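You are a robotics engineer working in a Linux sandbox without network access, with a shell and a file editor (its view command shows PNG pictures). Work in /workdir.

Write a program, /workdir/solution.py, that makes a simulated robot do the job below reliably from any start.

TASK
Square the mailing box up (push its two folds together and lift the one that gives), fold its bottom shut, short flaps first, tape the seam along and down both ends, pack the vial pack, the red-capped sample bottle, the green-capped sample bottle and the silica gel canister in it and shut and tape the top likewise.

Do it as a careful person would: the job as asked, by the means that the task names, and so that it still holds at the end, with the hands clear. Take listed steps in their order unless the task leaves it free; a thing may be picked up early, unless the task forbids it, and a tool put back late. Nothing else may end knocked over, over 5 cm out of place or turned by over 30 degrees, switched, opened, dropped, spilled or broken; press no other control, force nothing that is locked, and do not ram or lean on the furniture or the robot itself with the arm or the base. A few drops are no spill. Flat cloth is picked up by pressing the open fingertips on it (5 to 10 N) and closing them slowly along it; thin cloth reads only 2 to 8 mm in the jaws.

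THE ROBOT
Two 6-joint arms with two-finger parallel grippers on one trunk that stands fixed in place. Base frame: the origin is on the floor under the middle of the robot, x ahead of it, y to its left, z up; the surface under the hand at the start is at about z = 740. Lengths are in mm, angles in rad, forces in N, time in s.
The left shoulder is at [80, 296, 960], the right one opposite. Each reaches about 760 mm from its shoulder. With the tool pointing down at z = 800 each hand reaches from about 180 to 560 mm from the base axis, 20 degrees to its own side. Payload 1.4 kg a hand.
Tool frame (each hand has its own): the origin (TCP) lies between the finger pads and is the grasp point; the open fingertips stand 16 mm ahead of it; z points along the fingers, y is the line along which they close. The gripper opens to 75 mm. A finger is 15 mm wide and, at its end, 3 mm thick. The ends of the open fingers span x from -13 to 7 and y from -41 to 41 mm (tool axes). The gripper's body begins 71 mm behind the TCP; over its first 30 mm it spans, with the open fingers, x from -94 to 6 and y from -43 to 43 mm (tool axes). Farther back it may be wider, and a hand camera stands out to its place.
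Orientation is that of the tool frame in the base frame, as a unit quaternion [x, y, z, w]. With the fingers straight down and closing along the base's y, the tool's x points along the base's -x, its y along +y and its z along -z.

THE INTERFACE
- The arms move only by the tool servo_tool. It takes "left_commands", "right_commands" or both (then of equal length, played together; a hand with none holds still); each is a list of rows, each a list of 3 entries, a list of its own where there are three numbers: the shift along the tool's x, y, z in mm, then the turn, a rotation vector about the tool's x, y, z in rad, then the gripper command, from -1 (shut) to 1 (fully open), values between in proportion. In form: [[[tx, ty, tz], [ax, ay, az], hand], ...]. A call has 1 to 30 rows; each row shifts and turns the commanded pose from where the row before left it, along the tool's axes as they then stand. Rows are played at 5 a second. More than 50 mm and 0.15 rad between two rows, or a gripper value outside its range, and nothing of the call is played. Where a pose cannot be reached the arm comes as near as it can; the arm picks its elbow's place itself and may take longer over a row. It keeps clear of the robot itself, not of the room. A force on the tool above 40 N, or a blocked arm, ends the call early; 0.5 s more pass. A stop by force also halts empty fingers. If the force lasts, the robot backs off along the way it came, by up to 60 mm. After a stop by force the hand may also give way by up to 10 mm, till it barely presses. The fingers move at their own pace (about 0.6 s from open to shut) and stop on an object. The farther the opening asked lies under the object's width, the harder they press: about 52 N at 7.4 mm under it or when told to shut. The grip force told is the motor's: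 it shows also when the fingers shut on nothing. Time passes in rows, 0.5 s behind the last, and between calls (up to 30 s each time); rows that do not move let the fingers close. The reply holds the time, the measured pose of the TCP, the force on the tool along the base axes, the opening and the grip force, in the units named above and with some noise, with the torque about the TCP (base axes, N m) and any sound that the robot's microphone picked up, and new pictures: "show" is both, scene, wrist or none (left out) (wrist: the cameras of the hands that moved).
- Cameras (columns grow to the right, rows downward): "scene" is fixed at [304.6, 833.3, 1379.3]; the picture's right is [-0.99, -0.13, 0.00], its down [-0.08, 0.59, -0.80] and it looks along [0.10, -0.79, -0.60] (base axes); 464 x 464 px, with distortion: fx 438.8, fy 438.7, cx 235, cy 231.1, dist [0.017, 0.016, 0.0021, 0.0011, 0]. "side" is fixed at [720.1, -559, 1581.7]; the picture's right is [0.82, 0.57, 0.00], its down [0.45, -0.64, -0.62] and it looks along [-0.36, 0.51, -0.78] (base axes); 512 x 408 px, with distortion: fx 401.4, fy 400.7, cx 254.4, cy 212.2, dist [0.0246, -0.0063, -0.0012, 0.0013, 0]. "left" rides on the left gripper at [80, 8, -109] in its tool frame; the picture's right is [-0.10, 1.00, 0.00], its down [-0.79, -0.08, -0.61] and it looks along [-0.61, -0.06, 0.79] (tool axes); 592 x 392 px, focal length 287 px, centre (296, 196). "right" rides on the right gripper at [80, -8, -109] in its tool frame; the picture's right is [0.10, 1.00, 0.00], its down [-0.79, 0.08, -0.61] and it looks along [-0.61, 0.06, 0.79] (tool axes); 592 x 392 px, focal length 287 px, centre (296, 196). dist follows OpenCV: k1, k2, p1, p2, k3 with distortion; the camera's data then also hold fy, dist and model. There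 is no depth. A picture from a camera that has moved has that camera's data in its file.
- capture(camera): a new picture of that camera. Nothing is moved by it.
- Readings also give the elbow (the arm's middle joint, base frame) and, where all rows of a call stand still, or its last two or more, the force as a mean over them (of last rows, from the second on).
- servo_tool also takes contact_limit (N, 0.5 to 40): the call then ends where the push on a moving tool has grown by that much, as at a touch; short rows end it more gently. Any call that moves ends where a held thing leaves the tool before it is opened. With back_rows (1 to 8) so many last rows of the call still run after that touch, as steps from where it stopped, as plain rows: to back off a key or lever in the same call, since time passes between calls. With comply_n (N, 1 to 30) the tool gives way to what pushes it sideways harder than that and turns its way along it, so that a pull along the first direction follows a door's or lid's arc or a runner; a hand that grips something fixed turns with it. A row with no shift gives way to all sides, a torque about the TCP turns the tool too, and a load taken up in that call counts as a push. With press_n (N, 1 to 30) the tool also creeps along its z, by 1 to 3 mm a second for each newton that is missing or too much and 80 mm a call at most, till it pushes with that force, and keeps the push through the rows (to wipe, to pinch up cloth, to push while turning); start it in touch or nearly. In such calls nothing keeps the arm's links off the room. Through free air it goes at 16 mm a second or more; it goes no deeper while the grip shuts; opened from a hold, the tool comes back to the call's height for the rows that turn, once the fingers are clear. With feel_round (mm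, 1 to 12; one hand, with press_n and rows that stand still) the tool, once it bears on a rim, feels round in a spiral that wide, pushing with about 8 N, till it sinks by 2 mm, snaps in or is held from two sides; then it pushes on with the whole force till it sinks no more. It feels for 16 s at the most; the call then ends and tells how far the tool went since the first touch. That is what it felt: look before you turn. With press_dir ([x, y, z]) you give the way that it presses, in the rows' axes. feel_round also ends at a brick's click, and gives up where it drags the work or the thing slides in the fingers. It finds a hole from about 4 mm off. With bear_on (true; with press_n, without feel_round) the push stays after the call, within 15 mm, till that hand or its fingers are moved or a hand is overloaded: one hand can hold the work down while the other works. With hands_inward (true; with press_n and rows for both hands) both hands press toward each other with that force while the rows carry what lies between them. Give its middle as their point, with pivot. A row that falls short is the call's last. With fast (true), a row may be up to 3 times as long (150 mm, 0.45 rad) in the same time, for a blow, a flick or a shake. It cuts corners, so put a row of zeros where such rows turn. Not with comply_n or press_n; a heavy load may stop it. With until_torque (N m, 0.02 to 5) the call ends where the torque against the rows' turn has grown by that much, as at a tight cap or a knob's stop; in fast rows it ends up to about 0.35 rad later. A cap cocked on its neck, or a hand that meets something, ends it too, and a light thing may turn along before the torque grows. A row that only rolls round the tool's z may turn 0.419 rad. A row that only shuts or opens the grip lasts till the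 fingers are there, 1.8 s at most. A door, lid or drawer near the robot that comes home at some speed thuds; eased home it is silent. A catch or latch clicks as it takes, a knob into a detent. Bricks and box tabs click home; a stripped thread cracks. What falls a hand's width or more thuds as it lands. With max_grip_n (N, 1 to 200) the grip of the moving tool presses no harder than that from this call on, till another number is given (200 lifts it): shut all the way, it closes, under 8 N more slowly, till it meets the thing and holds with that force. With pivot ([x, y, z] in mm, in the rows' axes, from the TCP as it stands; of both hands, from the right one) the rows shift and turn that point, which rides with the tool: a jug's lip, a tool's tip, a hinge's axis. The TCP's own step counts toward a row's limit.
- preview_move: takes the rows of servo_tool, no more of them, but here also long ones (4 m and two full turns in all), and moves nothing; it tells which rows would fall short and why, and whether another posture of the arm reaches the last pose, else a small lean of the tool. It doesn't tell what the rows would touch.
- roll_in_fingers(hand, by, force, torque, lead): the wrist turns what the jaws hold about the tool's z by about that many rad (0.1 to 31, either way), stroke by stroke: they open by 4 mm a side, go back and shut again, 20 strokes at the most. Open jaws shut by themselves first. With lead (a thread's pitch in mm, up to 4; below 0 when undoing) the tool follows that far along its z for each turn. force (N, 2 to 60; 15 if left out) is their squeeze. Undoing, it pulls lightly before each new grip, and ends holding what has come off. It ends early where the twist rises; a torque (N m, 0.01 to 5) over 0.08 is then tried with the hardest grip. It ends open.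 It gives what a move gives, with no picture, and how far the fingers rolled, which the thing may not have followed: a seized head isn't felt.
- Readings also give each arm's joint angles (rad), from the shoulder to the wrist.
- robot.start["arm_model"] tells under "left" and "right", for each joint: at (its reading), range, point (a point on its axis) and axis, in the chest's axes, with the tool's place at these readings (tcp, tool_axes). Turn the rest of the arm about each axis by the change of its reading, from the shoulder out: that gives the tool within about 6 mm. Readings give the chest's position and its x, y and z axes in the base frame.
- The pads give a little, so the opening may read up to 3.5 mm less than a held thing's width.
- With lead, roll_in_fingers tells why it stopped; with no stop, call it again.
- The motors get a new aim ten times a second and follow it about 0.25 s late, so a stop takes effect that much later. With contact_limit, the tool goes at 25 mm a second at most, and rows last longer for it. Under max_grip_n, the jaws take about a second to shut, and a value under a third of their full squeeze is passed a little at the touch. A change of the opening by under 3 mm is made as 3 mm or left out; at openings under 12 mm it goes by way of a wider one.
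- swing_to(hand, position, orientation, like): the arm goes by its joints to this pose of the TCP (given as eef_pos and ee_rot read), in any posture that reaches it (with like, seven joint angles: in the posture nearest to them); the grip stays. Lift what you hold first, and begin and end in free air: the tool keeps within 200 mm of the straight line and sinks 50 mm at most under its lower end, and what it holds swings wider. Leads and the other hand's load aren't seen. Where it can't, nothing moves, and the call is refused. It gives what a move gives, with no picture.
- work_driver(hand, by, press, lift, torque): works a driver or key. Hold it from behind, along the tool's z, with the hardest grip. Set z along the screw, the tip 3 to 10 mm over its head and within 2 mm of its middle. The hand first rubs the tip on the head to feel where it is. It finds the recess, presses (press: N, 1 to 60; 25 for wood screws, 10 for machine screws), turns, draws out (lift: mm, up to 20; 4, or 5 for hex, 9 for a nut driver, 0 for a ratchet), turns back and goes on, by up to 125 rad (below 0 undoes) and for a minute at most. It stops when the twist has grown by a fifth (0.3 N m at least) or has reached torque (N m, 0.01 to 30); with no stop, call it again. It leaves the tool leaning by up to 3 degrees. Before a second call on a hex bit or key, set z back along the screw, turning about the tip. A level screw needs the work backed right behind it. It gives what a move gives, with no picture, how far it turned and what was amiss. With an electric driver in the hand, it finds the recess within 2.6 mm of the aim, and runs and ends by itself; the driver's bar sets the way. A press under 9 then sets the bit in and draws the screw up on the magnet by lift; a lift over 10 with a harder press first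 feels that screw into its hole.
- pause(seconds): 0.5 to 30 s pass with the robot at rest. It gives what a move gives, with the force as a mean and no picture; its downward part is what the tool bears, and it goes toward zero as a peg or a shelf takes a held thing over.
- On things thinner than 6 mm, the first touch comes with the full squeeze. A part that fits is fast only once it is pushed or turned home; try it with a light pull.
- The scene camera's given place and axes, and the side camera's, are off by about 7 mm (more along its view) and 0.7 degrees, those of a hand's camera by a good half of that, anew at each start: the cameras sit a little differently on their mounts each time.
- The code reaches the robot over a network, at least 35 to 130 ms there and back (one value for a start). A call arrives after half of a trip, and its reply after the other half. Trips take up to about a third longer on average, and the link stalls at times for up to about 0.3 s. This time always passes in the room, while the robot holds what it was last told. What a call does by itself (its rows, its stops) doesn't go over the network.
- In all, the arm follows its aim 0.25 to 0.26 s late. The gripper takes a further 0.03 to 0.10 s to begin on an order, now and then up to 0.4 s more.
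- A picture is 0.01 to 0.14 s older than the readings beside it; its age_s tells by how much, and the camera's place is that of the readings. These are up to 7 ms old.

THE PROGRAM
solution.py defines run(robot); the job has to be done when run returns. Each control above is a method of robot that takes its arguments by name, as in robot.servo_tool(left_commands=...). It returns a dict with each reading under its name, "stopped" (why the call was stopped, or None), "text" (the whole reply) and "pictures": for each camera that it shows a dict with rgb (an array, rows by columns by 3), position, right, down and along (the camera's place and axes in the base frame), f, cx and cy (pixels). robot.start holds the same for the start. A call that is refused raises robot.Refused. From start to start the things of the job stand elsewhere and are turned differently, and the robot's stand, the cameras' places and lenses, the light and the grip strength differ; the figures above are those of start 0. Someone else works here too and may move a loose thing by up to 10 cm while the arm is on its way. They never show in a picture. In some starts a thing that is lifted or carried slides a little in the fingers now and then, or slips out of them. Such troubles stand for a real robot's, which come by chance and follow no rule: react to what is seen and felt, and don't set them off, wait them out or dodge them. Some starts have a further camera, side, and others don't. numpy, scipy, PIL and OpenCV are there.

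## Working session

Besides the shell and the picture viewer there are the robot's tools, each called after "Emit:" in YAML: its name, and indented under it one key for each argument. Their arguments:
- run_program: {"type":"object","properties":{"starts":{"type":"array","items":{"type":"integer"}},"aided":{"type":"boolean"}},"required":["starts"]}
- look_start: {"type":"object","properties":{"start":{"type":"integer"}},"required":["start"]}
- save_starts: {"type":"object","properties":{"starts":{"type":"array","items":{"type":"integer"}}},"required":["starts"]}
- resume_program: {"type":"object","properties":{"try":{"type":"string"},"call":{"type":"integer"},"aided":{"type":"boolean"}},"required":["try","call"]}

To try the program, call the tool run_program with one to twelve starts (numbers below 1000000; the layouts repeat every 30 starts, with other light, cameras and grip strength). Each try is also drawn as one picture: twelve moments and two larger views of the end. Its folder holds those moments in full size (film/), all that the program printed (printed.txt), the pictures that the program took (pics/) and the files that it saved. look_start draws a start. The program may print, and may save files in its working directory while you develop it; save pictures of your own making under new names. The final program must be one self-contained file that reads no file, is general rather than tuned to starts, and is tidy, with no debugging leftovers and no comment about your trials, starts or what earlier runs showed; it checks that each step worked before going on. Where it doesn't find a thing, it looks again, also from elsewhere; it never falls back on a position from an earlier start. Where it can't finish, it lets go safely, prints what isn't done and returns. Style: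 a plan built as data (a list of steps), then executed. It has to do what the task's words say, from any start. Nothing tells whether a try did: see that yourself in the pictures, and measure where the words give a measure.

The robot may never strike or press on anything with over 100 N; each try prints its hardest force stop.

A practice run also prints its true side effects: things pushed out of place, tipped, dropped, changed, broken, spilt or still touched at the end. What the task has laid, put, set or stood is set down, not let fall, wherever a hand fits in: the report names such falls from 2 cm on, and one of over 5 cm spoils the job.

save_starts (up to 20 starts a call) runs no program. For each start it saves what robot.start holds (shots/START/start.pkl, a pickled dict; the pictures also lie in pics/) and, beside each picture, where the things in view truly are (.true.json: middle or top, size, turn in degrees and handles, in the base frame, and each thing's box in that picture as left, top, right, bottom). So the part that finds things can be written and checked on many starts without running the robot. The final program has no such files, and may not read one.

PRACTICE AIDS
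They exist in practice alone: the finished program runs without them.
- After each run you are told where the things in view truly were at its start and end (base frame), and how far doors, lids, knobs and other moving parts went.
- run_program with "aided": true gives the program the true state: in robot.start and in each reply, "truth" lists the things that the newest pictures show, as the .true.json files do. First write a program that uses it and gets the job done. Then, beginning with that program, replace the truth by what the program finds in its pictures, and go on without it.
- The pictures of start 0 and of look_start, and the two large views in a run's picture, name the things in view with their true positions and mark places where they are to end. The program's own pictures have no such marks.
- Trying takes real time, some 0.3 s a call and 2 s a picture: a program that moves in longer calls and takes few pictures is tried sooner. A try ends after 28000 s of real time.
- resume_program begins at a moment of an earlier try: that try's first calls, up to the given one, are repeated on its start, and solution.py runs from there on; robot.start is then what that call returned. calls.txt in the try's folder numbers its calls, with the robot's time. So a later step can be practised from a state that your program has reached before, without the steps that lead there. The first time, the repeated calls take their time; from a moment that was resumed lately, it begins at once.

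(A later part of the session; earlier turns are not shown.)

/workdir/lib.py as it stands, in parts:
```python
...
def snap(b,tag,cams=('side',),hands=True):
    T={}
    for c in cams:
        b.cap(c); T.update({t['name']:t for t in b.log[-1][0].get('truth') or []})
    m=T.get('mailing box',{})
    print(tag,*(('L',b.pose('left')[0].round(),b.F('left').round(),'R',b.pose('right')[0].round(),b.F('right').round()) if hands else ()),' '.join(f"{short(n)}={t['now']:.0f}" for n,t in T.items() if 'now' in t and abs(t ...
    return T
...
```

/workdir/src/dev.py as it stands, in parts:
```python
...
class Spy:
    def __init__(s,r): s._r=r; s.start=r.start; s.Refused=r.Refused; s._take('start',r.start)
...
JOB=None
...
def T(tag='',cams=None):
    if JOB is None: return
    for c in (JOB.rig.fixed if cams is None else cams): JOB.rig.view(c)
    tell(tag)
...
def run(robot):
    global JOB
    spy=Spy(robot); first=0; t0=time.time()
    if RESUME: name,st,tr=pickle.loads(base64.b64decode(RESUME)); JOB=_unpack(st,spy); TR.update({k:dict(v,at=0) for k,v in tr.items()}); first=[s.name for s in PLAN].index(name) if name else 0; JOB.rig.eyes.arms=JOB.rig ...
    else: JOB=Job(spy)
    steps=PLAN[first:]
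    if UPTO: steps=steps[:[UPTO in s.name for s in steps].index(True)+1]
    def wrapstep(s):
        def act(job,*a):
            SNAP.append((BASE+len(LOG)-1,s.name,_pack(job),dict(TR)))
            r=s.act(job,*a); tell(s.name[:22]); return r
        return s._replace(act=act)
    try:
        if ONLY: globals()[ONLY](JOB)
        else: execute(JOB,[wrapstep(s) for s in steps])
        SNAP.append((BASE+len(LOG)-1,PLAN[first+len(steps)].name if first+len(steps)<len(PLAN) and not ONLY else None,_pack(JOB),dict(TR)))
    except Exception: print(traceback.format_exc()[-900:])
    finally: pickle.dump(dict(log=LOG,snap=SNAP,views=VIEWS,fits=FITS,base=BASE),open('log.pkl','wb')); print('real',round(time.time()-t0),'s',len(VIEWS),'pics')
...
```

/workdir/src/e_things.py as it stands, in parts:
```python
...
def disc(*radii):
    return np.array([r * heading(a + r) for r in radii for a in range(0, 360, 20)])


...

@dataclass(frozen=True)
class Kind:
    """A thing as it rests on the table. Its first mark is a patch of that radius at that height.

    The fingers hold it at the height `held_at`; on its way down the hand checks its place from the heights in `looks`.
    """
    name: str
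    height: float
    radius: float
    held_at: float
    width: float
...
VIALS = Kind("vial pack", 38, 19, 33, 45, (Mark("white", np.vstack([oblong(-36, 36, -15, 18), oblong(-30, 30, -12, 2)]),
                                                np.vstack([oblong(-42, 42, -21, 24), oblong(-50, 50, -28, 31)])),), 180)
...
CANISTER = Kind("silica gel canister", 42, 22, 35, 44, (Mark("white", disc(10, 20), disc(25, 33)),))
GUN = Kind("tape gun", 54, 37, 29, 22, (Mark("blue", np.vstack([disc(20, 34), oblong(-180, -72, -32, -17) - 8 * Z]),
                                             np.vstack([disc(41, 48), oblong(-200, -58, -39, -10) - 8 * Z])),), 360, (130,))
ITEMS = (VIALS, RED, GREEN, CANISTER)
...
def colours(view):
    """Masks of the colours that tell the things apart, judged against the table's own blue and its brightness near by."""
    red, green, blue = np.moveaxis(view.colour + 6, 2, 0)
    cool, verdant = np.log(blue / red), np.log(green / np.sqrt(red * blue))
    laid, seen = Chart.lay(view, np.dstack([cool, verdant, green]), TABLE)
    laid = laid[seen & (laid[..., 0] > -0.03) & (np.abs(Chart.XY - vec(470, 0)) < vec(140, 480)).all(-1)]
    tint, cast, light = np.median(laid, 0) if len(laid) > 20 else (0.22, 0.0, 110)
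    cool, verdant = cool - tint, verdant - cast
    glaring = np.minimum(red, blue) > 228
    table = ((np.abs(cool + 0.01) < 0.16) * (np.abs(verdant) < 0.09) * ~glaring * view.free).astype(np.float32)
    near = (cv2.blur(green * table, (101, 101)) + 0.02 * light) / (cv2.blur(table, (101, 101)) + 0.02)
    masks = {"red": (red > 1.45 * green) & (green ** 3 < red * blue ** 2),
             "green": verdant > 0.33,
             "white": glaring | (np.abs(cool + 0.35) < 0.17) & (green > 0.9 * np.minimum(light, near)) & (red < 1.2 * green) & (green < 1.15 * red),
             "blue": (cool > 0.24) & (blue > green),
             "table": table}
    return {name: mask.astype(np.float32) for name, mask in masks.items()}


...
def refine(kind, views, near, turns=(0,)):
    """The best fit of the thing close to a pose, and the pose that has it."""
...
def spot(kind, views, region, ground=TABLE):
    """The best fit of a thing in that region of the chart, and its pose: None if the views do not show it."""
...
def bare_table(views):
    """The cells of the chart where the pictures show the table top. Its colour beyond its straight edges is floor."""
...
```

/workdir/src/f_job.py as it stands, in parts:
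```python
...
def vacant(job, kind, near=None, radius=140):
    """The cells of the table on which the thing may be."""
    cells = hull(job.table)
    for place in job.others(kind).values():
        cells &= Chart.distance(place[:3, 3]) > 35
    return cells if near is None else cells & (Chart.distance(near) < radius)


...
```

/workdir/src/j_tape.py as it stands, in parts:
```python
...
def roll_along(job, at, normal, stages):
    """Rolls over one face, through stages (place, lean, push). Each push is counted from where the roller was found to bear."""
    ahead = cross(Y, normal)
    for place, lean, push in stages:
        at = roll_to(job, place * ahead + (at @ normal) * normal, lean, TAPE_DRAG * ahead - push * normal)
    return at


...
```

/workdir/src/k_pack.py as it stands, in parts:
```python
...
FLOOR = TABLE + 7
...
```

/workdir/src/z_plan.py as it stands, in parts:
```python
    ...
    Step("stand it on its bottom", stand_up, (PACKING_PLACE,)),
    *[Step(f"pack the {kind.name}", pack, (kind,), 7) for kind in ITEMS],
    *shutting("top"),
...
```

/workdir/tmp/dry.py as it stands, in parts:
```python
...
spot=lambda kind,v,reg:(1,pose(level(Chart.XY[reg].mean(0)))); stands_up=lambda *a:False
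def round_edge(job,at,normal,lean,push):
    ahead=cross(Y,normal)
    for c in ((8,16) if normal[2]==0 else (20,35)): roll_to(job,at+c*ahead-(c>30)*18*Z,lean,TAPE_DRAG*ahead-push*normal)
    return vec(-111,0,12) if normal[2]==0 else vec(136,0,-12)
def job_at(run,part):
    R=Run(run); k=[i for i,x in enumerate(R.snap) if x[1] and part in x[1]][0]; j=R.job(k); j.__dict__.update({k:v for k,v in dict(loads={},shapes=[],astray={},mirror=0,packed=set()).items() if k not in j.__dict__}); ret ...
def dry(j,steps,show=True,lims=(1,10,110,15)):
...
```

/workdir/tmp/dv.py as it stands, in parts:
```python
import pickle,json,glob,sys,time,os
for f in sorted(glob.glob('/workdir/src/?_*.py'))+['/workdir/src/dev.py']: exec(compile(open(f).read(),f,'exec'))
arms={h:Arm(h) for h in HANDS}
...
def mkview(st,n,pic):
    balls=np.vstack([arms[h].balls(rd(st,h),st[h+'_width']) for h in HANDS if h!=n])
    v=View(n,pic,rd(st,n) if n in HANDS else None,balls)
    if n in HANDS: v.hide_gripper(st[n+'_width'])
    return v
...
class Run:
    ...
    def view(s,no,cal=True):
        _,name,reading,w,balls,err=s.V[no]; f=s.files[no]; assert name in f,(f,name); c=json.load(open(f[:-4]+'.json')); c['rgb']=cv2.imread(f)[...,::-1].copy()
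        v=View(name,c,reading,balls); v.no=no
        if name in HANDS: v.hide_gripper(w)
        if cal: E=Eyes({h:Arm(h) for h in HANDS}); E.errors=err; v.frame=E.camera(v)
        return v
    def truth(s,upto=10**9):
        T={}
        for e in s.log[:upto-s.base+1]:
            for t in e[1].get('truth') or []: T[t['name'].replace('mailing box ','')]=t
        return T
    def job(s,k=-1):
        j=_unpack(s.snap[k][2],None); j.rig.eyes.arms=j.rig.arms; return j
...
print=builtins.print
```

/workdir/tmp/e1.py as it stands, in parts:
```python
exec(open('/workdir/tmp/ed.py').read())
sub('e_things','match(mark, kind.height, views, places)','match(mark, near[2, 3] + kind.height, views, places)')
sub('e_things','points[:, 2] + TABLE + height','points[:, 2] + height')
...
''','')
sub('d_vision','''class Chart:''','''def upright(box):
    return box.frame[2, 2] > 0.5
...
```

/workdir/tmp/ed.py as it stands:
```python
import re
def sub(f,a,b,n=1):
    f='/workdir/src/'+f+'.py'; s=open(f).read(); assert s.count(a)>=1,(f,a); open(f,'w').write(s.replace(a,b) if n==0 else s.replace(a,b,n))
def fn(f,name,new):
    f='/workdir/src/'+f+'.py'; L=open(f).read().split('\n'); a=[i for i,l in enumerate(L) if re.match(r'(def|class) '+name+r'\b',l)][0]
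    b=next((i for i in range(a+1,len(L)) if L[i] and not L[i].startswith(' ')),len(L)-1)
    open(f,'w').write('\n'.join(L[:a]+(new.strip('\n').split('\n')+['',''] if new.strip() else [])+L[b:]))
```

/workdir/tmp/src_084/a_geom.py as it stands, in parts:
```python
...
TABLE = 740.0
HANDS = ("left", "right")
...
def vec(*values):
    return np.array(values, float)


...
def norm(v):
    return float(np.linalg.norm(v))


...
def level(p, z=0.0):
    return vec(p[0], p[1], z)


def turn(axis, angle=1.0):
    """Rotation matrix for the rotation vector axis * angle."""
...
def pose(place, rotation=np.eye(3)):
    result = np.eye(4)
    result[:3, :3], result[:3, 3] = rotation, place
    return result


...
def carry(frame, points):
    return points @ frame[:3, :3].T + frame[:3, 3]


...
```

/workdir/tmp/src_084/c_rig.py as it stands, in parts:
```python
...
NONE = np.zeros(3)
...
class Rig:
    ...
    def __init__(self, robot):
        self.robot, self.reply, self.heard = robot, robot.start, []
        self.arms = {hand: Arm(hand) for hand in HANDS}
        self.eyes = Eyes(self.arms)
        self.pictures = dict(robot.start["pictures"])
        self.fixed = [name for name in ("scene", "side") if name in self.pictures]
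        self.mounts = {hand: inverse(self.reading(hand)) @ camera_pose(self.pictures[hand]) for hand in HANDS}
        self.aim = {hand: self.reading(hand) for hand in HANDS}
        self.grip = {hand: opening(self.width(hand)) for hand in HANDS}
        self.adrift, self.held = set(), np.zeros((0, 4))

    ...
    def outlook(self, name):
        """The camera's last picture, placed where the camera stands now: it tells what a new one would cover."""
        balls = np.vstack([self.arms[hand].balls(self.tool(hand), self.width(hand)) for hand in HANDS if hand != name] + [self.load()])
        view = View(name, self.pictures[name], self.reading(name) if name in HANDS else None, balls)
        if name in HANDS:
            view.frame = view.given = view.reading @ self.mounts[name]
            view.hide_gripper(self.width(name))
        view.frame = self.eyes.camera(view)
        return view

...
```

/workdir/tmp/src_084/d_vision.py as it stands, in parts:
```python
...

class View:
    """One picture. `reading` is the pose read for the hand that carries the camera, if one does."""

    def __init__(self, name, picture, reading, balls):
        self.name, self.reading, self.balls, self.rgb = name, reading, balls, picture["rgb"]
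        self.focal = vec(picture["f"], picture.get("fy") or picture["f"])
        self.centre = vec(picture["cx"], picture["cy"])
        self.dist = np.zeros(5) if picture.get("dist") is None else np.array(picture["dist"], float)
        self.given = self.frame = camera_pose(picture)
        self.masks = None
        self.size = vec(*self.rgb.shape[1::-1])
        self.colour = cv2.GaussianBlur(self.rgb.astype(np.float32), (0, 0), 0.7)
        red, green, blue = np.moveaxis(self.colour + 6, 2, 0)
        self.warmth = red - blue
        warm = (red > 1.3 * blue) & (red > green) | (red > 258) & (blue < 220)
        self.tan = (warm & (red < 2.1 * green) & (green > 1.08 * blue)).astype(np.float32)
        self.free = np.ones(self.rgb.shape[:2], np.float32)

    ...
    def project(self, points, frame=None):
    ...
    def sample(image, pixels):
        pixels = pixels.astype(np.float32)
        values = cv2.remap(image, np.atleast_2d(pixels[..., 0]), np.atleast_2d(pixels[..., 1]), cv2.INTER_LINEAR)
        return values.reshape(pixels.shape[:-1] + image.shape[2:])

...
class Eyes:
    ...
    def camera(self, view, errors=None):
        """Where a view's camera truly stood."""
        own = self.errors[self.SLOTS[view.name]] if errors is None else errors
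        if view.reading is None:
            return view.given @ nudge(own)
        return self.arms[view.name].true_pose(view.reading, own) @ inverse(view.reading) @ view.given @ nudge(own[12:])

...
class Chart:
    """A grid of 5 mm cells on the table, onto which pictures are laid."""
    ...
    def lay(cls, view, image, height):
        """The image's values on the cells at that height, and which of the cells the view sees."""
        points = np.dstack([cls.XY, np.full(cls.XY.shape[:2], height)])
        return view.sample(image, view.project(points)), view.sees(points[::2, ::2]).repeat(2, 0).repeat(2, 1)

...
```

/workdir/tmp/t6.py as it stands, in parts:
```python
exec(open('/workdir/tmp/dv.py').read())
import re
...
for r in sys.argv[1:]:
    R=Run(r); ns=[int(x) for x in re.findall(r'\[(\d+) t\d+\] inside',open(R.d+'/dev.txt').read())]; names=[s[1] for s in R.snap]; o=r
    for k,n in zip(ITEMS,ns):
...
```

```bash
cd /workdir; cat > tmp/t7.py <<'E'
exec(open('/workdir/tmp/dv.py').read())
import re
def tint(v):
    red,green,blue=np.moveaxis(v.colour+6,2,0); cool=np.log(blue/red)
    laid,seen=Chart.lay(v,np.dstack([cool,green]),TABLE); laid=laid[seen&(laid[...,0]>-.03)&(np.abs(Chart.XY-vec(470,0))<vec(140,480)).all(-1)]
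    return np.median(laid[:,0]) if len(laid) else 0,len(laid)
for d in sorted(glob.glob('/workdir/runs/08[04]_*')):
    r=d.split('/')[-1][1:].replace('_start',':'); R=Run(r); S=open(R.d+'/dev.txt').read(); ns=[int(x) for x in re.findall(r'\[(\d+) t\d+\] inside',S)]
    if len(ns)<4: continue
    t0=tint(R.view([n for n in R.V if R.V[n][1]=='left'][0])); o=r.ljust(7)+f"{t0[0]:.2f} n{t0[1]} in"
    for k,n in ((VIALS,ns[0]),(CANISTER,ns[-1])):
        v=R.view(n); t=R.truth(n+3)[k.name]; p=vec(*t['centre']); p[2]+=k.height/2
        c=np.median(v.sample(v.colour+6,v.project(p+disc(6,12))),0); o+=f" {np.log(c[2]/c[0])-t0[0]:5.2f}"
    o+=' | hover'
    for n in [int(x) for x in re.findall(r'\[(\d+) t\d+\] look 36',S)]:
        if R.V[n][1]=='left': t=tint(R.view(n)); o+=f" {t[0]-t0[0]:.2f}/{t[1]}"
    print(o)
E
python3 tmp/t7.py | cut -c1-130
```

```text
80:51  0.19 n3735 in -0.37 -0.38 | hover 0.01/1891 0.02/673 0.00/496 -0.19/0 0.01/2189 -0.01/2127 0.01/1148
80:57  0.21 n3644 in -0.38 -0.35 | hover -0.04/988 -0.00/1752 0.00/1706 0.02/1797 -0.01/1826 0.01/1264
80:61  0.19 n4910 in -0.36 -0.35 | hover 0.01/1267 0.00/1478 0.00/2059 0.01/2287 0.01/2027 0.00/1613
80:62  0.18 n5166 in -0.38 -0.35 | hover 0.01/1801 -0.01/538 -0.01/304 0.01/2096 0.00/1413 0.01/1633 0.00/1822
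80:64  0.18 n3899 in -0.38 -0.35 | hover 0.01/1330 0.01/2066 0.00/1976 -0.01/974 -0.01/1667
80:65  0.14 n5523 in -0.38 -0.34 | hover 0.02/1472 -0.02/749 -0.04/1495 0.00/2429 0.00/1843 -0.00/1281
80:66  0.24 n3872 in -0.37 -0.38 | hover 0.01/977 -0.01/2498 -0.03/1548
80:68  0.20 n3875 in -0.37 -0.37 | hover -0.20/0 0.02/1460 0.01/1529 0.01/1354 0.01/1730
80:70  0.25 n5483 in -0.41 -0.36 | hover 0.01/1234 -0.02/2469 -0.05/1436 -0.00/2465 0.01/2057 0.01/2062 -0.00/1381
80:71  0.18 n3396 in -0.39 -0.38 | hover 0.02/1078 -0.01/108 0.01/1539 -0.00/2255 -0.00/1610 0.01/1734
80:72  0.11 n4071 in -0.36 -0.38 | hover -0.01/1890 -0.01/207 -0.01/616 0.00/2415 0.00/1972 -0.00/1383
84:103 0.24 n4801 in -0.37 -0.36 | hover 0.01/1609 0.01/2016 0.00/1779 0.00/1818 0.00/1317 -0.01/1666
84:105 0.22 n3798 in -0.38 -0.37 | hover 0.01/1129 -0.02/50 0.01/1704 0.01/1336 -0.01/2216 -0.00/1126
84:106 0.30 n4685 in -0.38 -0.37 | hover -0.00/1031 -0.01/1705 0.00/2247 -0.01/1752 0.01/1255
84:107 0.23 n5843 in -0.39 -0.35 | hover -0.01/923 0.01/2445 -0.03/1432 0.01/2101 0.02/1588 -0.01/1670
84:108 0.18 n3729 in -0.38 -0.36 | hover 0.01/1170 -0.18/0 -0.00/1604 0.00/2307 0.01/1723 0.01/1082
84:109 0.25 n3461 in -0.41 -0.35 | hover 0.00/1477 0.01/1659 -0.01/1280 -0.00/2223 0.01/1712 0.00/1607
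84:110 0.28 n3734 in -0.36 -0.37 | hover 0.00/1634 -0.28/0 0.00/1630 0.01/1511 -0.02/2806 0.00/1196
84:112 0.34 n3810 in -0.38 -0.37 | hover -0.00/714 0.00/1540 -0.01/2499 0.00/1902
84:113 0.20 n4548 in -0.36 -0.28 | hover 0.01/1755 0.01/2761 -0.02/1483 -0.00/1652 0.02/1235 -0.02/1941
84:114 0.16 n3814 in -0.37 -0.35 | hover -0.02/1200 -0.01/997 0.00/1146 -0.03/1838
84:116 0.21 n4371 in -0.38 -0.36 | hover -0.01/1162 0.01/178 -0.00/2520 0.01/2062 -0.02/3156 0.02/1237
84:97  0.27 n3698 in -0.37 -0.35 | hover 0.01/1739 -0.02/394 -0.01/1419 0.00/2390 -0.00/1906 -0.01/1375
```

```bash
cd /workdir; python3 - <<'E'
exec(open('/workdir/tmp/ed.py').read())
sub('e_things','''    tint, cast, light = np.median(laid, 0) if len(laid) > 20 else (0.22, 0.0, 110)
    cool, verdant = cool - tint, verdant - cast
''','''    hue, light = view.hue, np.median(laid[:, 2]) if len(laid) > 300 else 110
    if len(laid) > hue.cells:
        hue.cells, (hue.cool, hue.verdant) = len(laid), np.median(laid[:, :2], 0)
    cool, verdant = cool - hue.cool, verdant - hue.verdant
''')
sub('d_vision','''class View:
''','''@dataclass
class Hue:
    """The table's colour as one camera shows it, from the picture that had most of the table in it."""
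    cells: int = 300
    cool: float = 0.22
    verdant: float = 0.0


class View:
''')
sub('d_vision','''    def __init__(self, name, picture, reading, balls):
        self.name, self.reading, self.balls, self.rgb = name, reading, balls, picture["rgb"]
''','''    def __init__(self, name, picture, reading, balls, hue):
        self.name, self.reading, self.balls, self.hue, self.rgb = name, reading, balls, hue, picture["rgb"]
''')
sub('c_rig','if name in HANDS else None, balls)','if name in HANDS else None, balls, self.hues[name])')
sub('c_rig','''        self.fixed = [''','''        self.hues = {name: Hue() for name in self.pictures}
        self.fixed = [''')
s=open('/workdir/tmp/dv.py').read()
s=s.replace("if n in HANDS else None,balls)","if n in HANDS else None,balls,Hue())").replace("v=View(name,c,reading,balls); v.no=no","v=View(name,c,reading,balls,s.__dict__.setdefault('hues',{}).setdefault(name,Hue())); v.no=no")
open('/workdir/tmp/dv.py','w').write(s)
s=open('/workdir/src/dev.py').read()
s=s.replace("JOB.rig.eyes.arms=JOB.rig.arms;","JOB.rig.eyes.arms=JOB.rig.arms; JOB.rig.__dict__.setdefault('hues',{n:Hue() for n in JOB.rig.pictures});")
open('/workdir/src/dev.py','w').write(s)
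E
cat > tmp/t6.py <<'E'
exec(open('/workdir/tmp/dv.py').read())
import re
for d in sorted(glob.glob('/workdir/runs/08[04]_*')):
    r=d.split('/')[-1][1:].replace('_start',':'); R=Run(r); S=open(R.d+'/dev.txt').read(); ns=[int(x) for x in re.findall(r'\[(\d+) t\d+\] inside',S)]; names=[s[1] for s in R.snap]; o=r.ljust(7)
    if len(ns)!=4: continue
    vs=[R.view(n) for n in sorted(R.V) if n<=R.snap[1][0]]; j=R.job(1); tb=bare_table(vs); o+=f"tab {(tb!=j.table).sum():4d}"; old=dict(j.things); j.things={}; j.table=tb
    for k in (*ITEMS,GUN):
        f,p=spot(k,vs,vacant(j,k)); j.things[k.name]=old[k.name]; o+=f" {f:.2f}/{norm(p[:3,3]-old[k.name][:3,3]) if p is not None else -1:.0f}"
    o+=' | in'; things={}
    for k,n in zip(ITEMS,ns):
        j=R.job(names.index('pack the '+k.name)); j.things.update(things); v=R.view(n); f,p=spot(k,[v],vacant(j,k,j.box.middle,130),FLOOR-2); things[k.name]=p
        o+=f" {f:.2f}/{norm(p[:2,3]-vec(*R.truth(n+3)[k.name]['centre'])[:2]) if p is not None else -1:.0f}"
    o+=' | hover'; fs=[]
    for n in [int(x) for x in re.findall(r'\[(\d+) t\d+\] look (?:36|75)',S)]:
        v=R.view(n); T=R.truth(n); h=carry(v.reading,NONE); k=min((k for k in ITEMS if k.name in T),key=lambda k:norm(vec(*T[k.name]['centre'])[:2]-h[:2])); t=T[k.name]
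        fs.append(refine(k,[v],pose(level(vec(*t['centre']),TABLE),turn(Z,t.get('yaw',0))),np.arange(-15,16,5) if not k.period else np.r_[-15:16:5,165:196:5])[0])
    print(o,np.sort(fs)[:3].round(2).tolist(),flush=True)
E
python3 tmp/t6.py
```

```text
80:51  tab 2871 0.83/15 0.50/-1 0.50/-1 0.56/223 0.59/12 | in 0.85/8 1.00/9 1.00/6 1.00/5 | hover [0.0, 0.81, 0.84]
80:57  tab 2139 0.70/4 0.52/14 0.58/11 0.81/12 0.79/21 | in 0.84/8 1.00/6 0.99/1 0.99/1 | hover [0.86, 0.87, 0.87]
80:61  tab 5216 0.66/13 0.50/-1 0.50/-1 0.50/-1 0.50/-1 | in 0.93/7 0.98/8 0.97/9 0.99/7 | hover [0.87, 0.88, 0.89]
80:62  tab 7107 0.52/187 0.56/17 0.50/-1 0.50/-1 0.51/19 | in 0.80/8 1.00/10 1.00/8 1.00/6 | hover [0.82, 0.85, 0.86]
80:64  tab 2365 0.69/8 0.72/17 0.50/-1 0.57/4 0.65/19 | in 0.85/9 1.00/8 0.98/3 0.95/4 | hover [0.87, 0.88, 0.88]
80:65  tab 7027 0.53/18 0.59/6 0.50/-1 0.50/-1 0.67/15 | in 0.81/15 1.00/11 0.96/8 1.00/9 | hover [0.62, 0.81, 0.86]
80:66  tab 3800 0.76/6 0.50/-1 0.70/4 0.50/-1 0.60/22 | in 0.80/13 1.00/6 1.00/7 1.00/7 | hover [0.86, 0.89, 0.89]
80:68  tab 5008 0.83/7 0.50/-1 0.50/-1 0.55/7 0.50/-1 | in 0.92/7 0.98/3 1.00/2 0.98/2 | hover [0.76, 0.78, 0.85]
80:70  tab 2667 0.70/8 0.62/8 0.50/-1 0.50/-1 0.72/14 | in 0.84/6 1.00/6 1.00/2 1.00/3 | hover [0.85, 0.86, 0.88]
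80:71  tab 9723 0.50/-1 0.50/-1 0.50/-1 0.50/-1 0.50/-1 | in 0.92/6 1.00/2 1.00/2 1.00/1 | hover [0.79, 0.81, 0.86]
80:72  tab 4145 0.50/-1 0.50/-1 0.50/-1 0.50/-1 0.79/28 | in 0.93/5 1.00/9 1.00/6 0.99/5 | hover [0.78, 0.8, 0.81]
84:103 tab 5061 0.50/-1 0.52/4 0.54/5 0.50/-1 0.63/3 | in 0.85/4 0.99/2 0.93/3 1.00/1 | hover [0.0, 0.86, 0.87]
84:105 tab 4872 0.51/333 0.50/-1 0.50/-1 0.60/21 0.62/15 | in 0.91/5 1.00/7 0.99/9 1.00/8 | hover [0.78, 0.81, 0.87]
84:106 tab 7160 0.50/-1 0.50/-1 0.50/-1 0.50/-1 0.50/-1 | in 0.88/10 1.00/8 0.96/7 0.98/8 | hover [0.87, 0.87, 0.89]
84:107 tab 9138 0.50/-1 0.71/6 0.50/-1 0.50/-1 0.76/7 | in 0.91/6 0.97/4 0.95/8 0.99/7 | hover [0.71, 0.78, 0.86]
84:108 tab 1175 0.66/6 0.61/7 0.50/-1 0.75/6 0.68/9 | in 0.91/3 1.00/3 1.00/2 1.00/2 | hover [0.76, 0.78, 0.86]
84:109 tab 4654 0.50/-1 0.79/5 0.75/22 0.50/-1 0.60/10 | in 0.85/13 1.00/6 0.99/4 0.98/5 | hover [0.86, 0.86, 0.86]
84:110 tab 3044 0.60/16 0.54/12 0.50/-1 0.59/10 0.68/16 | in 0.82/14 0.99/6 0.85/5 1.00/6 | hover [0.78, 0.81, 0.86]
84:112 tab 2163 0.54/7 0.64/4 0.72/1 0.58/2 0.60/9 | in 0.88/9 0.99/8 1.00/1 0.97/2 | hover [0.82, 0.88, 0.88]
84:113 tab 6498 0.59/6 0.50/-1 0.51/5 0.50/-1 0.50/-1 | in 0.89/8 1.00/7 0.87/4 1.00/4 | hover [0.87, 0.87, 0.88]
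84:114 tab 4672 0.50/-1 0.55/19 0.50/-1 0.50/-1 0.50/-1 | in 0.83/3 1.00/7 0.95/5 1.00/5 | hover [0.87, 0.88, 0.88]
84:116 tab 4053 0.58/3 0.51/3 0.50/-1 0.69/5 0.50/-1 | in 0.85/8 1.00/8 1.00/5 1.00/5 | hover [0.83, 0.84, 0.89]
84:97  tab 5584 0.52/13 0.50/-1 0.50/-1 0.50/-1 0.68/11 | in 0.92/2 1.00/5 0.89/0 0.99/1 | hover [0.83, 0.85, 0.85]
```

```bash
cd /workdir; cat > tmp/t8.py <<'E'
exec(open('/workdir/tmp/dv.py').read())
o=''
for d in sorted(glob.glob('/workdir/runs/08[04]_*')):
    r=d.split('/')[-1][1:].replace('_start',':'); R=Run(r); j=R.job(1)
    vs=[R.view(n) for n in sorted(R.V) if n<=29]
    for v in vs: v.frame=j.rig.eyes.camera(v)
    tb=bare_table(vs); old=dict(j.things); j.things={}; o+=f"{r} t{(tb!=j.table).sum()}"; j.table=tb; fs=[]
    for k in (*ITEMS,GUN):
        f,p=spot(k,vs,vacant(j,k)); j.things[k.name]=old[k.name]; fs.append((f,norm(p[:3,3]-old[k.name][:3,3]) if p is not None else 999,k.name[0]))
    o+=f" {min(fs)[0]:.2f}{min(fs)[2]} {max(x[1] for x in fs):.0f}; "
print(o)
E
python3 tmp/t8.py
```

```text
80:51 t144 0.65g 2; 80:57 t178 0.70g 1; 80:59 t284 0.79s 1; 80:61 t176 0.69g 2; 80:62 t196 0.64g 1; 80:64 t145 0.81g 1; 80:65 t385 0.68g 2; 80:66 t132 0.73s 1; 80:68 t147 0.68g 2; 80:70 t264 0.69g 1; 80:71 t116 0.72g 1; 80:72 t322 0.62s 2; 84:103 t161 0.74t 1; 84:105 t155 0.62g 1; 84:106 t137 0.76g 2; 84:107 t427 0.54s 3; 84:108 t135 0.70g 2; 84:109 t102 0.74t 1; 84:110 t91 0.60g 1; 84:112 t375 0.71t 1; 84:113 t516 0.75s 1; 84:114 t211 0.69g 1; 84:116 t366 0.61g 1; 84:97 t115 0.57g 2; 
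```

```bash
cd /workdir; ./bd; python3 tmp/dry.py 84:97 "top: fold the near" 2>&1 | tail -4 | cut -c1-400; rm -rf tmp/src_085; cp -r src tmp/src_085
```

```text
  File "/workdir/src/j_tape.py", line 240, in tape_seam
    at = roll_along(job, round_edge(job, at, -X, FAR_EDGE), Z, FIRST_HALF)
                         ~~~~~~~~~~^^^^^^^^^^^^^^^^^^^^^^^
TypeError: round_edge() missing 1 required positional argument: 'push'
```

```bash
cd /workdir; python3 - <<'E'
s=open('tmp/dry.py').read()
a=s.index('def round_edge'); b=s.index('def job_at')
s=s[:a]+'''def round_edge(job,at,normal,stages):
    roll_along(job,at,normal,stages[:4 if normal[2] else 2])
    return vec(-111,0,12) if normal[2]==0 else vec(136,0,-12)
check_tape=lambda job:0
'''+s[b:]
open('tmp/dry.py','w').write(s)
E
python3 tmp/dry.py 84:97 "top: fold the near" 2>&1 | tail -4 | cut -c1-400
```

```text
top: fold the near long flap {'fold_long_fl:125l shelf': 9, 'fold_long_fl:125l j4': -2, 'let_flap_go:103l col': 108}
top: tape the seam {'tape_seam(136,-38,74)r shelf': 9, 'tape_seam:258l col': 108}
put the tape gun back {'put_gun_back:96l col': 108}
```

Emit:
run_program:
  starts: [120,122,123,125,129,130,134,137,141,145,146,149]
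  aided: true

```text
start 120: the program ran to its end; ended at 1115 s after 558 calls; force stops 0; side effects: none; picture: runs/085_start120/film.png
truly, at the start (base frame, mm): mailing box middle [427.0, 32.0, 742.0], turned -87.0 degrees; vial pack middle [358.0, 258.0, 759.0], turned -87.0 degrees; mailing box inside top [383.0, 30.0, 828.0], turned -87.0 degrees; red-capped sample bottle middle [301.0, -331.0, 775.0], turned -74.0 degrees; green-capped sample bottle middle [554.0, 244.0, 775.0], turned 61.0 degrees; silica gel canister middle [598.0, 375.0, 761.0], turned -93.0 degrees; blue tape gun middle [522.0, -384.0, 769.0], turned -16.0 degrees; mailing box right bottom flap middle [347.0, -177.0, 745.0], turned to -0.0 degrees (shut 90.0, open 0.0); mailing box back bottom flap middle [341.0, -142.0, 752.0], turned to 0.0 degrees (shut 90.0, open 0.0); mailing box right wall middle [437.0, -173.0, 745.0], turned to 2.0 degrees (shut 90.0, open 0.0); mailing box back wall middle [435.0, -138.0, 752.0], turned to 178.0 degrees (shut 90.0, open 0.0); mailing box back top flap middle [529.0, -133.0, 752.0], turned to 0.0 degrees (shut 90.0, open 0.0)
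truly, at the end (base frame, mm): mailing box middle [488.0, -96.0, 792.0], turned -59.0 degrees; vial pack middle [460.0, -116.0, 766.0], turned -59.0 degrees; red-capped sample bottle middle [416.0, -125.0, 779.0], turned 58.0 degrees; green-capped sample bottle middle [380.0, -147.0, 778.0], turned 110.0 degrees; silica gel canister middle [418.0, -169.0, 767.0], turned -158.0 degrees; mailing box back top flap middle [380.0, -169.0, 843.0], turned to 89.9 degrees (shut 90.0, open 0.0); mailing box right top flap middle [454.0, -212.0, 838.0], turned to 91.8 degrees (shut 90.0, open 0.0); mailing box back wall middle [342.0, -191.0, 792.0], turned to 92.2 degrees (shut 90.0, open 0.0); mailing box left top flap middle [376.0, -75.0, 837.0], turned to 93.5 degrees (shut 90.0, open 0.0); mailing box front top flap middle [451.0, -118.0, 843.0], turned to 90.3 degrees (shut 90.0, open 0.0); mailing box right wall middle [478.0, -248.0, 792.0], turned to 87.8 degrees (shut 90.0, open 0.0); mailing box back bottom flap middle [380.0, -169.0, 742.0], turned to 90.0 degrees (shut 90.0, open 0.0); mailing box left wall middle [353.0, -39.0, 792.0], turned to 87.8 degrees (shut 90.0, open 0.0); mailing box left bottom flap middle [376.0, -75.0, 745.0], turned to 89.7 degrees (shut 90.0, open 0.0); mailing box front bottom flap middle [451.0, -118.0, 742.0], turned to 90.0 degrees (shut 90.0, open 0.0); blue tape gun middle [523.0, -386.0, 769.0], turned -16.0 degrees
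truly, parts that move: mailing box right bottom flap turns from 90 (shut) to 0 (open) degrees: -0 at the start, -0 to 151.8 on the way, 89.7 at the end; mailing box back bottom flap turns from 90 (shut) to 0 (open) degrees: 0 at the start, -15.5 to 90.3 on the way, 90 at the end; mailing box right wall turns from 90 (shut) to 0 (open) degrees: 2 at the start, 2 to 135 on the way, 87.8 at the end; mailing box back wall turns from 90 (shut) to 0 (open) degrees: 178 at the start, 45 to 178 on the way, 92.2 at the end; mailing box back top flap turns from 90 (shut) to 0 (open) degrees: 0 at the start, 0 to 90.3 on the way, 89.9 at the end; mailing box left bottom flap turns from 90 (shut) to 0 (open) degrees: 0 at the start, 0 to 154.3 on the way, 89.7 at the end; mailing box left wall turns from 90 (shut) to 0 (open) degrees: 2 at the start, 2 to 135 on the way, 87.8 at the end; mailing box front bottom flap turns from 90 (shut) to 0 (open) degrees: 0 at the start, -0.5 to 90.4 on the way, 90 at the end
The box is packed, shut and taped.
real 1843 s 85 pics

start 122: the program ran to its end; ended at 1111 s after 553 calls; force stops 0; side effects: none; picture: runs/085_start122/film.png
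truly, at the start (base frame, mm): mailing box middle [394.0, 6.0, 742.0], turned -84.0 degrees; vial pack middle [465.0, 317.0, 759.0], turned 28.0 degrees; mailing box inside top [349.0, 1.0, 828.0], turned -84.0 degrees; red-capped sample bottle middle [349.0, -330.0, 775.0], turned 57.0 degrees; green-capped sample bottle middle [580.0, 234.0, 775.0], turned -140.0 degrees; silica gel canister middle [610.0, 133.0, 761.0], turned -61.0 degrees; mailing box front bottom flap middle [300.0, -4.0, 742.0], turned to 0.0 degrees (shut 90.0, open 0.0); mailing box left bottom flap middle [301.0, 32.0, 749.0], turned to 0.0 degrees (shut 90.0, open 0.0); mailing box back bottom flap middle [318.0, -173.0, 752.0], turned to 0.0 degrees (shut 90.0, open 0.0); mailing box left wall middle [390.0, 41.0, 749.0], turned to 2.0 degrees (shut 90.0, open 0.0); mailing box right bottom flap middle [325.0, -207.0, 745.0], turned to -0.0 degrees (shut 90.0, open 0.0); mailing box back wall middle [411.0, -163.0, 752.0], turned to 178.0 degrees (shut 90.0, open 0.0); mailing box right wall middle [415.0, -198.0, 745.0], turned to 2.0 degrees (shut 90.0, open 0.0); mailing box left top flap middle [480.0, 50.0, 749.0], turned to 0.0 degrees (shut 90.0, open 0.0); mailing box front top flap middle [487.0, 16.0, 742.0], turned to 0.0 degrees (shut 90.0, open 0.0); mailing box back top flap middle [504.0, -153.0, 752.0], turned to 0.0 degrees (shut 90.0, open 0.0)
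truly, at the end (base frame, mm): mailing box middle [483.0, -91.0, 792.0], turned -59.0 degrees; vial pack middle [455.0, -111.0, 766.0], turned -59.0 degrees; mailing box inside top [409.0, -135.0, 748.0], turned -59.0 degrees; red-capped sample bottle middle [409.0, -117.0, 780.0], turned -176.0 degrees; green-capped sample bottle middle [374.0, -142.0, 778.0], turned 167.0 degrees; silica gel canister middle [411.0, -162.0, 767.0], turned -105.0 degrees; mailing box back top flap middle [374.0, -162.0, 843.0], turned to 90.0 degrees (shut 90.0, open 0.0); mailing box right top flap middle [449.0, -206.0, 838.0], turned to 91.4 degrees (shut 90.0, open 0.0); mailing box back wall middle [337.0, -184.0, 792.0], turned to 92.1 degrees (shut 90.0, open 0.0); mailing box front top flap middle [446.0, -113.0, 843.0], turned to 90.4 degrees (shut 90.0, open 0.0); mailing box left top flap middle [371.0, -69.0, 835.0], turned to 95.5 degrees (shut 90.0, open 0.0); mailing box right wall middle [472.0, -242.0, 792.0], turned to 87.9 degrees (shut 90.0, open 0.0); mailing box back bottom flap middle [374.0, -162.0, 742.0], turned to 90.0 degrees (shut 90.0, open 0.0); mailing box left wall middle [348.0, -33.0, 792.0], turned to 87.9 degrees (shut 90.0, open 0.0); mailing box left bottom flap middle [371.0, -69.0, 745.0], turned to 89.7 degrees (shut 90.0, open 0.0); mailing box front bottom flap middle [446.0, -113.0, 742.0], turned to 90.0 degrees (shut 90.0, open 0.0)
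truly, parts that move: mailing box front bottom flap turns from 90 (shut) to 0 (open) degrees: 0 at the start, 0 to 90.3 on the way, 90 at the end; mailing box left bottom flap turns from 90 (shut) to 0 (open) degrees: 0 at the start, 0 to 153.1 on the way, 89.7 at the end; mailing box back bottom flap turns from 90 (shut) to 0 (open) degrees: 0 at the start, -17.1 to 90.3 on the way, 90 at the end; mailing box left wall turns from 90 (shut) to 0 (open) degrees: 2 at the start, 2 to 135 on the way, 87.9 at the end; mailing box right bottom flap turns from 90 (shut) to 0 (open) degrees: -0 at the start, -0 to 151.4 on the way, 89.7 at the end; mailing box back wall turns from 90 (shut) to 0 (open) degrees: 178 at the start, 45 to 178 on the way, 92.1 at the end; mailing box right wall turns from 90 (shut) to 0 (open) degrees: 2 at the start, 2 to 135 on the way, 87.9 at the end; mailing box left top flap turns from 90 (shut) to 0 (open) degrees: 0 at the start, 0 to 157 on the way, 95.5 at the end
The box is packed, shut and taped.
real 1696 s 80 pics

start 123: the program ran to its end; ended at 1284 s after 628 calls; force stops 1, the hardest at 40 N; side effects: none; picture: runs/085_start123/film.png
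truly, at the start (base frame, mm): mailing box middle [347.0, 38.0, 742.0], turned -87.0 degrees; vial pack middle [280.0, 279.0, 759.0], turned 114.0 degrees; mailing box inside top [302.0, 35.0, 828.0], turned -87.0 degrees; red-capped sample bottle middle [366.0, -313.0, 775.0], turned -150.0 degrees; green-capped sample bottle middle [546.0, -62.0, 775.0], turned -119.0 degrees; silica gel canister middle [607.0, 71.0, 761.0], turned 92.0 degrees; mailing box left bottom flap middle [255.0, 68.0, 749.0], turned to 0.0 degrees (shut 90.0, open 0.0); mailing box left wall middle [345.0, 73.0, 749.0], turned to 2.0 degrees (shut 90.0, open 0.0); mailing box back bottom flap middle [261.0, -137.0, 752.0], turned to 0.0 degrees (shut 90.0, open 0.0); mailing box front bottom flap middle [253.0, 33.0, 742.0], turned to 0.0 degrees (shut 90.0, open 0.0); mailing box right bottom flap middle [267.0, -172.0, 745.0], turned to -0.0 degrees (shut 90.0, open 0.0); mailing box back wall middle [355.0, -132.0, 752.0], turned to 178.0 degrees (shut 90.0, open 0.0); mailing box left top flap middle [435.0, 77.0, 749.0], turned to 0.0 degrees (shut 90.0, open 0.0); mailing box right wall middle [357.0, -167.0, 745.0], turned to 2.0 degrees (shut 90.0, open 0.0); mailing box front top flap middle [441.0, 42.0, 742.0], turned to 0.0 degrees (shut 90.0, open 0.0); mailing box back top flap middle [449.0, -128.0, 752.0], turned to 0.0 degrees (shut 90.0, open 0.0)
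truly, at the end (base frame, mm): mailing box middle [489.0, -96.0, 792.0], turned -59.0 degrees; mailing box back top flap middle [380.0, -168.0, 843.0], turned to 89.9 degrees (shut 90.0, open 0.0); mailing box right top flap middle [455.0, -212.0, 838.0], turned to 91.0 degrees (shut 90.0, open 0.0); mailing box back wall middle [343.0, -191.0, 792.0], turned to 92.2 degrees (shut 90.0, open 0.0); mailing box front top flap middle [452.0, -118.0, 843.0], turned to 90.4 degrees (shut 90.0, open 0.0); mailing box left top flap middle [377.0, -75.0, 836.0], turned to 94.7 degrees (shut 90.0, open 0.0); mailing box right wall middle [479.0, -248.0, 792.0], turned to 87.8 degrees (shut 90.0, open 0.0); mailing box left wall middle [354.0, -39.0, 792.0], turned to 87.8 degrees (shut 90.0, open 0.0); blue tape gun middle [359.0, -554.0, 769.0], turned -13.0 degrees
truly, parts that move: mailing box left bottom flap turns from 90 (shut) to 0 (open) degrees: 0 at the start, 0 to 153.7 on the way, 89.7 at the end; mailing box left wall turns from 90 (shut) to 0 (open) degrees: 2 at the start, 2 to 135 on the way, 87.8 at the end; mailing box back bottom flap turns from 90 (shut) to 0 (open) degrees: 0 at the start, -15.5 to 90.3 on the way, 89.9 at the end; mailing box front bottom flap turns from 90 (shut) to 0 (open) degrees: 0 at the start, -2 to 90.3 on the way, 90 at the end; mailing box right bottom flap turns from 90 (shut) to 0 (open) degrees: -0 at the start, -0 to 151.6 on the way, 89.7 at the end; mailing box back wall turns from 90 (shut) to 0 (open) degrees: 178 at the start, 45 to 178 on the way, 92.2 at the end; mailing box left top flap turns from 90 (shut) to 0 (open) degrees: 0 at the start, 0 to 155.8 on the way, 94.7 at the end; mailing box right wall turns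 from 90 (shut) to 0 (open) degrees: 2 at the start, 2 to 135 on the way, 87.8 at the end
  !stop 238 stopped in row 2 (right hand): the force on the tool passed its limit at 40 N (the readings are from after the stop); the commanded pose is now the me
bottom: tape the seam: a move was cut short (stopped in row 2 (right hand): the force on the tool passed its limit at 40 N (the readings are from after the stop); the commanded pose is now the measured one)
The box is packed, shut and taped.
real 2058 s 108 pics

start 125: the program ran to its end; ended at 634 s after 339 calls; force stops 0; side effects: none; picture: runs/085_start125/film.png
truly, at the start (base frame, mm): mailing box middle [410.0, 5.0, 742.0], turned -90.0 degrees; vial pack middle [299.0, 258.0, 759.0], turned 142.0 degrees; mailing box inside top [365.0, 5.0, 828.0], turned -90.0 degrees; red-capped sample bottle middle [260.0, -325.0, 775.0], turned 106.0 degrees; green-capped sample bottle middle [569.0, 166.0, 775.0], turned 134.0 degrees; silica gel canister middle [525.0, 257.0, 761.0], turned -102.0 degrees; mailing box back bottom flap middle [316.0, -165.0, 752.0], turned to 0.0 degrees (shut 90.0, open 0.0); mailing box front bottom flap middle [316.0, 5.0, 742.0], turned to 0.0 degrees (shut 90.0, open 0.0); mailing box left bottom flap middle [320.0, 40.0, 749.0], turned to 0.0 degrees (shut 90.0, open 0.0); mailing box right bottom flap middle [320.0, -200.0, 745.0], turned to -0.0 degrees (shut 90.0, open 0.0); mailing box back wall middle [410.0, -165.0, 752.0], turned to 178.0 degrees (shut 90.0, open 0.0); mailing box left wall middle [410.0, 40.0, 749.0], turned to 2.0 degrees (shut 90.0, open 0.0); mailing box right wall middle [410.0, -200.0, 745.0], turned to 2.0 degrees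 (shut 90.0, open 0.0); mailing box left top flap middle [500.0, 40.0, 749.0], turned to 0.0 degrees (shut 90.0, open 0.0); mailing box back top flap middle [504.0, -165.0, 752.0], turned to 0.0 degrees (shut 90.0, open 0.0); mailing box front top flap middle [504.0, 5.0, 742.0], turned to 0.0 degrees (shut 90.0, open 0.0)
truly, at the end (base frame, mm): mailing box middle [344.0, -136.0, 876.0], turned -51.0 degrees; vial pack middle [406.0, 324.0, 759.0], turned -176.0 degrees; red-capped sample bottle middle [342.0, -347.0, 775.0], turned 133.0 degrees; green-capped sample bottle middle [414.0, 451.0, 775.0], turned 171.0 degrees; silica gel canister middle [507.0, 399.0, 761.0], turned 5.0 degrees; mailing box front bottom flap middle [370.0, -115.0, 954.0], turned to 51.7 degrees (shut 90.0, open 0.0); mailing box right bottom flap middle [465.0, -144.0, 922.0], turned to 92.0 degrees (shut 90.0, open 0.0); mailing box back bottom flap middle [457.0, -53.0, 954.0], turned to 51.5 degrees (shut 90.0, open 0.0); mailing box left bottom flap middle [362.0, -23.0, 920.0], turned to 94.6 degrees (shut 90.0, open 0.0); mailing box right wall middle [491.0, -178.0, 876.0], turned to 87.7 degrees (shut 90.0, open 0.0); mailing box front top flap middle [345.0, -136.0, 783.0], turned to 0.6 degrees (shut 90.0, open 0.0); mailing box back wall middle [483.0, -31.0, 876.0], turned to 92.3 degrees (shut 90.0, open 0.0); mailing box right top flap middle [490.0, -178.0, 787.0], turned to -0.0 degrees (shut 90.0, open 0.0)
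truly, parts that move: mailing box back bottom flap turns from 90 (shut) to 0 (open) degrees: 0 at the start, -15.5 to 90.1 on the way, 51.5 at the end; mailing box front bottom flap turns from 90 (shut) to 0 (open) degrees: 0 at the start, -1.5 to 90.4 on the way, 51.7 at the end; mailing box left bottom flap turns from 90 (shut) to 0 (open) degrees: 0 at the start, 0 to 155.5 on the way, 94.6 at the end; mailing box right bottom flap turns from 90 (shut) to 0 (open) degrees: -0 at the start, -0 to 151.5 on the way, 92 at the end; mailing box back wall turns from 90 (shut) to 0 (open) degrees: 178 at the start, 45 to 178 on the way, 92.3 at the end; mailing box left wall turns from 90 (shut) to 0 (open) degrees: 2 at the start, 2 to 135 on the way, 87.7 at the end; mailing box right wall turns from 90 (shut) to 0 (open) degrees: 2 at the start, 2 to 135 on the way, 87.7 at the end; mailing box left top flap turns from 90 (shut) to 0 (open) degrees: 0 at the start, 0 to 2.1 on the way, 1.1 at the end
  !stop 215 stopped in row 5 (right hand): the held thing left the tool; the commanded pose is now the measured one
bottom: tape the seam: a move was cut short (stopped in row 5 (right hand): the held thing left the tool; the commanded pose is now the measured one)
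bottom: tape the seam: the tape gun is not in sight
bottom: tape the seam: the tape gun is not in sight
bottom: tape the seam: the tape gun is not in sight
bottom: tape the seam: the tape gun is not in sight
Not done: bottom: tape the seam; tip it onto its side; stand it on its bottom; pack the vial pack; pack the red-capped sample bottle; pack the green-capped sample bottle; pack the silica gel canister; top: fold the short flaps; top: fold the far long flap; top
real 938 s 90 pics

start 129: the program ran to its end; ended at 187 s after 140 calls; force stops 0; side effects: none; picture: runs/085_start129/film.png
truly, at the start (base frame, mm): mailing box middle [361.0, 100.0, 742.0], turned -74.0 degrees; vial pack middle [440.0, 321.0, 759.0], turned 20.0 degrees; mailing box inside top [318.0, 87.0, 828.0], turned -74.0 degrees; red-capped sample bottle middle [315.0, -251.0, 775.0], turned 160.0 degrees; green-capped sample bottle middle [551.0, 281.0, 775.0], turned 3.0 degrees; silica gel canister middle [327.0, 369.0, 761.0], turned -86.0 degrees; mailing box front bottom flap middle [271.0, 74.0, 742.0], turned to 0.0 degrees (shut 90.0, open 0.0); mailing box back bottom flap middle [317.0, -89.0, 752.0], turned to 0.0 degrees (shut 90.0, open 0.0); mailing box left bottom flap middle [265.0, 109.0, 749.0], turned to 0.0 degrees (shut 90.0, open 0.0); mailing box right bottom flap middle [331.0, -122.0, 745.0], turned to -0.0 degrees (shut 90.0, open 0.0); mailing box back wall middle [407.0, -64.0, 752.0], turned to 178.0 degrees (shut 90.0, open 0.0); mailing box left wall middle [351.0, 133.0, 749.0], turned to 2.0 degrees (shut 90.0, open 0.0); mailing box right wall middle [417.0, -98.0, 745.0], turned to 2.0 degrees (shut 90.0, open 0.0);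 mailing box left top flap middle [438.0, 158.0, 749.0], turned to 0.0 degrees (shut 90.0, open 0.0); mailing box front top flap middle [451.0, 125.0, 742.0], turned to 0.0 degrees (shut 90.0, open 0.0); mailing box back top flap middle [498.0, -38.0, 752.0], turned to 0.0 degrees (shut 90.0, open 0.0)
truly, at the end (base frame, mm): mailing box middle [361.0, 100.0, 742.0], turned -74.0 degrees; vial pack middle [440.0, 321.0, 759.0], turned 20.0 degrees; mailing box inside top [318.0, 87.0, 828.0], turned -74.0 degrees; red-capped sample bottle middle [315.0, -251.0, 775.0], turned 160.0 degrees; green-capped sample bottle middle [551.0, 281.0, 775.0], turned 3.0 degrees; silica gel canister middle [327.0, 369.0, 761.0], turned -86.0 degrees; mailing box left wall middle [351.0, 133.0, 749.0], turned to 2.0 degrees (shut 90.0, open 0.0); mailing box right bottom flap middle [331.0, -122.0, 745.0], turned to -0.0 degrees (shut 90.0, open 0.0); mailing box left bottom flap middle [265.0, 109.0, 749.0], turned to 0.0 degrees (shut 90.0, open 0.0); mailing box back bottom flap middle [317.0, -89.0, 752.0], turned to 0.0 degrees (shut 90.0, open 0.0); mailing box left top flap middle [438.0, 158.0, 749.0], turned to 0.0 degrees (shut 90.0, open 0.0); mailing box front bottom flap middle [271.0, 74.0, 742.0], turned to 0.0 degrees (shut 90.0, open 0.0); mailing box back wall middle [407.0, -64.0, 752.0], turned to 178.0 degrees (shut 90.0, open 0.0); mailing box front top flap middle [451.0, 125.0, 742.0], turned to 0.0 degrees (shut 90.0, open 0.0); blue tape gun middle [444.0, -446.0, 769.0], turned 0.0 degrees; mailing box back top flap middle [498.0, -38.0, 752.0], turned to 0.0 degrees (shut 90.0, open 0.0)
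truly, parts that move: mailing box front bottom flap turns from 90 (shut) to 0 (open) degrees: 0 at the start, 0 to 0 on the way, 0 at the end; mailing box back bottom flap turns from 90 (shut) to 0 (open) degrees: 0 at the start, 0 to 0 on the way, 0 at the end; mailing box left bottom flap turns from 90 (shut) to 0 (open) degrees: 0 at the start, 0 to 0 on the way, 0 at the end; mailing box right bottom flap turns from 90 (shut) to 0 (open) degrees: -0 at the start, -0 to -0 on the way, -0 at the end; mailing box back wall turns from 90 (shut) to 0 (open) degrees: 178 at the start, 178 to 178 on the way, 178 at the end; mailing box left wall turns from 90 (shut) to 0 (open) degrees: 2 at the start, 2 to 2 on the way, 2 at the end; mailing box right wall turns from 90 (shut) to 0 (open) degrees: 2 at the start, 2 to 2 on the way, 2 at the end; mailing box left top flap turns from 90 (shut) to 0 (open) degrees: 0 at the start, 0 to 0 on the way, 0 at the end
find the box and the things: the pictures of the flat box do not agree
find the box and the things: the pictures of the flat box do not agree
find the box and the things: the pictures of the flat box do not agree
find the box and the things: the pictures of the flat box do not agree
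Not done: find the box and the things; make room: vial pack; make room: red-capped sample bottle; make room: green-capped sample bottle; make room: silica gel canister; slide the flat box into reach; lay the tape gun ready; square the box up; stand it bottom u
real 298 s 64 pics

start 130: the program ran to its end; ended at 1118 s after 571 calls; force stops 0; side effects: none; picture: runs/085_start130/film.png
truly, at the start (base frame, mm): mailing box middle [386.0, -4.0, 742.0], turned -99.0 degrees; vial pack middle [318.0, 232.0, 759.0], turned 128.0 degrees; mailing box inside top [342.0, 2.0, 828.0], turned -99.0 degrees; red-capped sample bottle middle [398.0, -347.0, 775.0], turned 50.0 degrees; green-capped sample bottle middle [461.0, 167.0, 775.0], turned -106.0 degrees; silica gel canister middle [531.0, 186.0, 761.0], turned 92.0 degrees; mailing box back bottom flap middle [267.0, -158.0, 752.0], turned to 0.0 degrees (shut 90.0, open 0.0); mailing box back wall middle [360.0, -172.0, 752.0], turned to 178.0 degrees (shut 90.0, open 0.0); mailing box back top flap middle [452.0, -187.0, 752.0], turned to 0.0 degrees (shut 90.0, open 0.0); mailing box front bottom flap middle [293.0, 10.0, 742.0], turned to 0.0 degrees (shut 90.0, open 0.0); mailing box left bottom flap middle [302.0, 44.0, 749.0], turned to 0.0 degrees (shut 90.0, open 0.0); mailing box left wall middle [391.0, 30.0, 749.0], turned to 2.0 degrees (shut 90.0, open 0.0); mailing box front top flap middle [479.0, -19.0, 742.0], turned to 0.0 degrees (shut 90.0, open 0.0); mailing box left top flap middle [480.0, 16.0, 749.0], turned to 0.0 degrees (shut 90.0, open 0.0)
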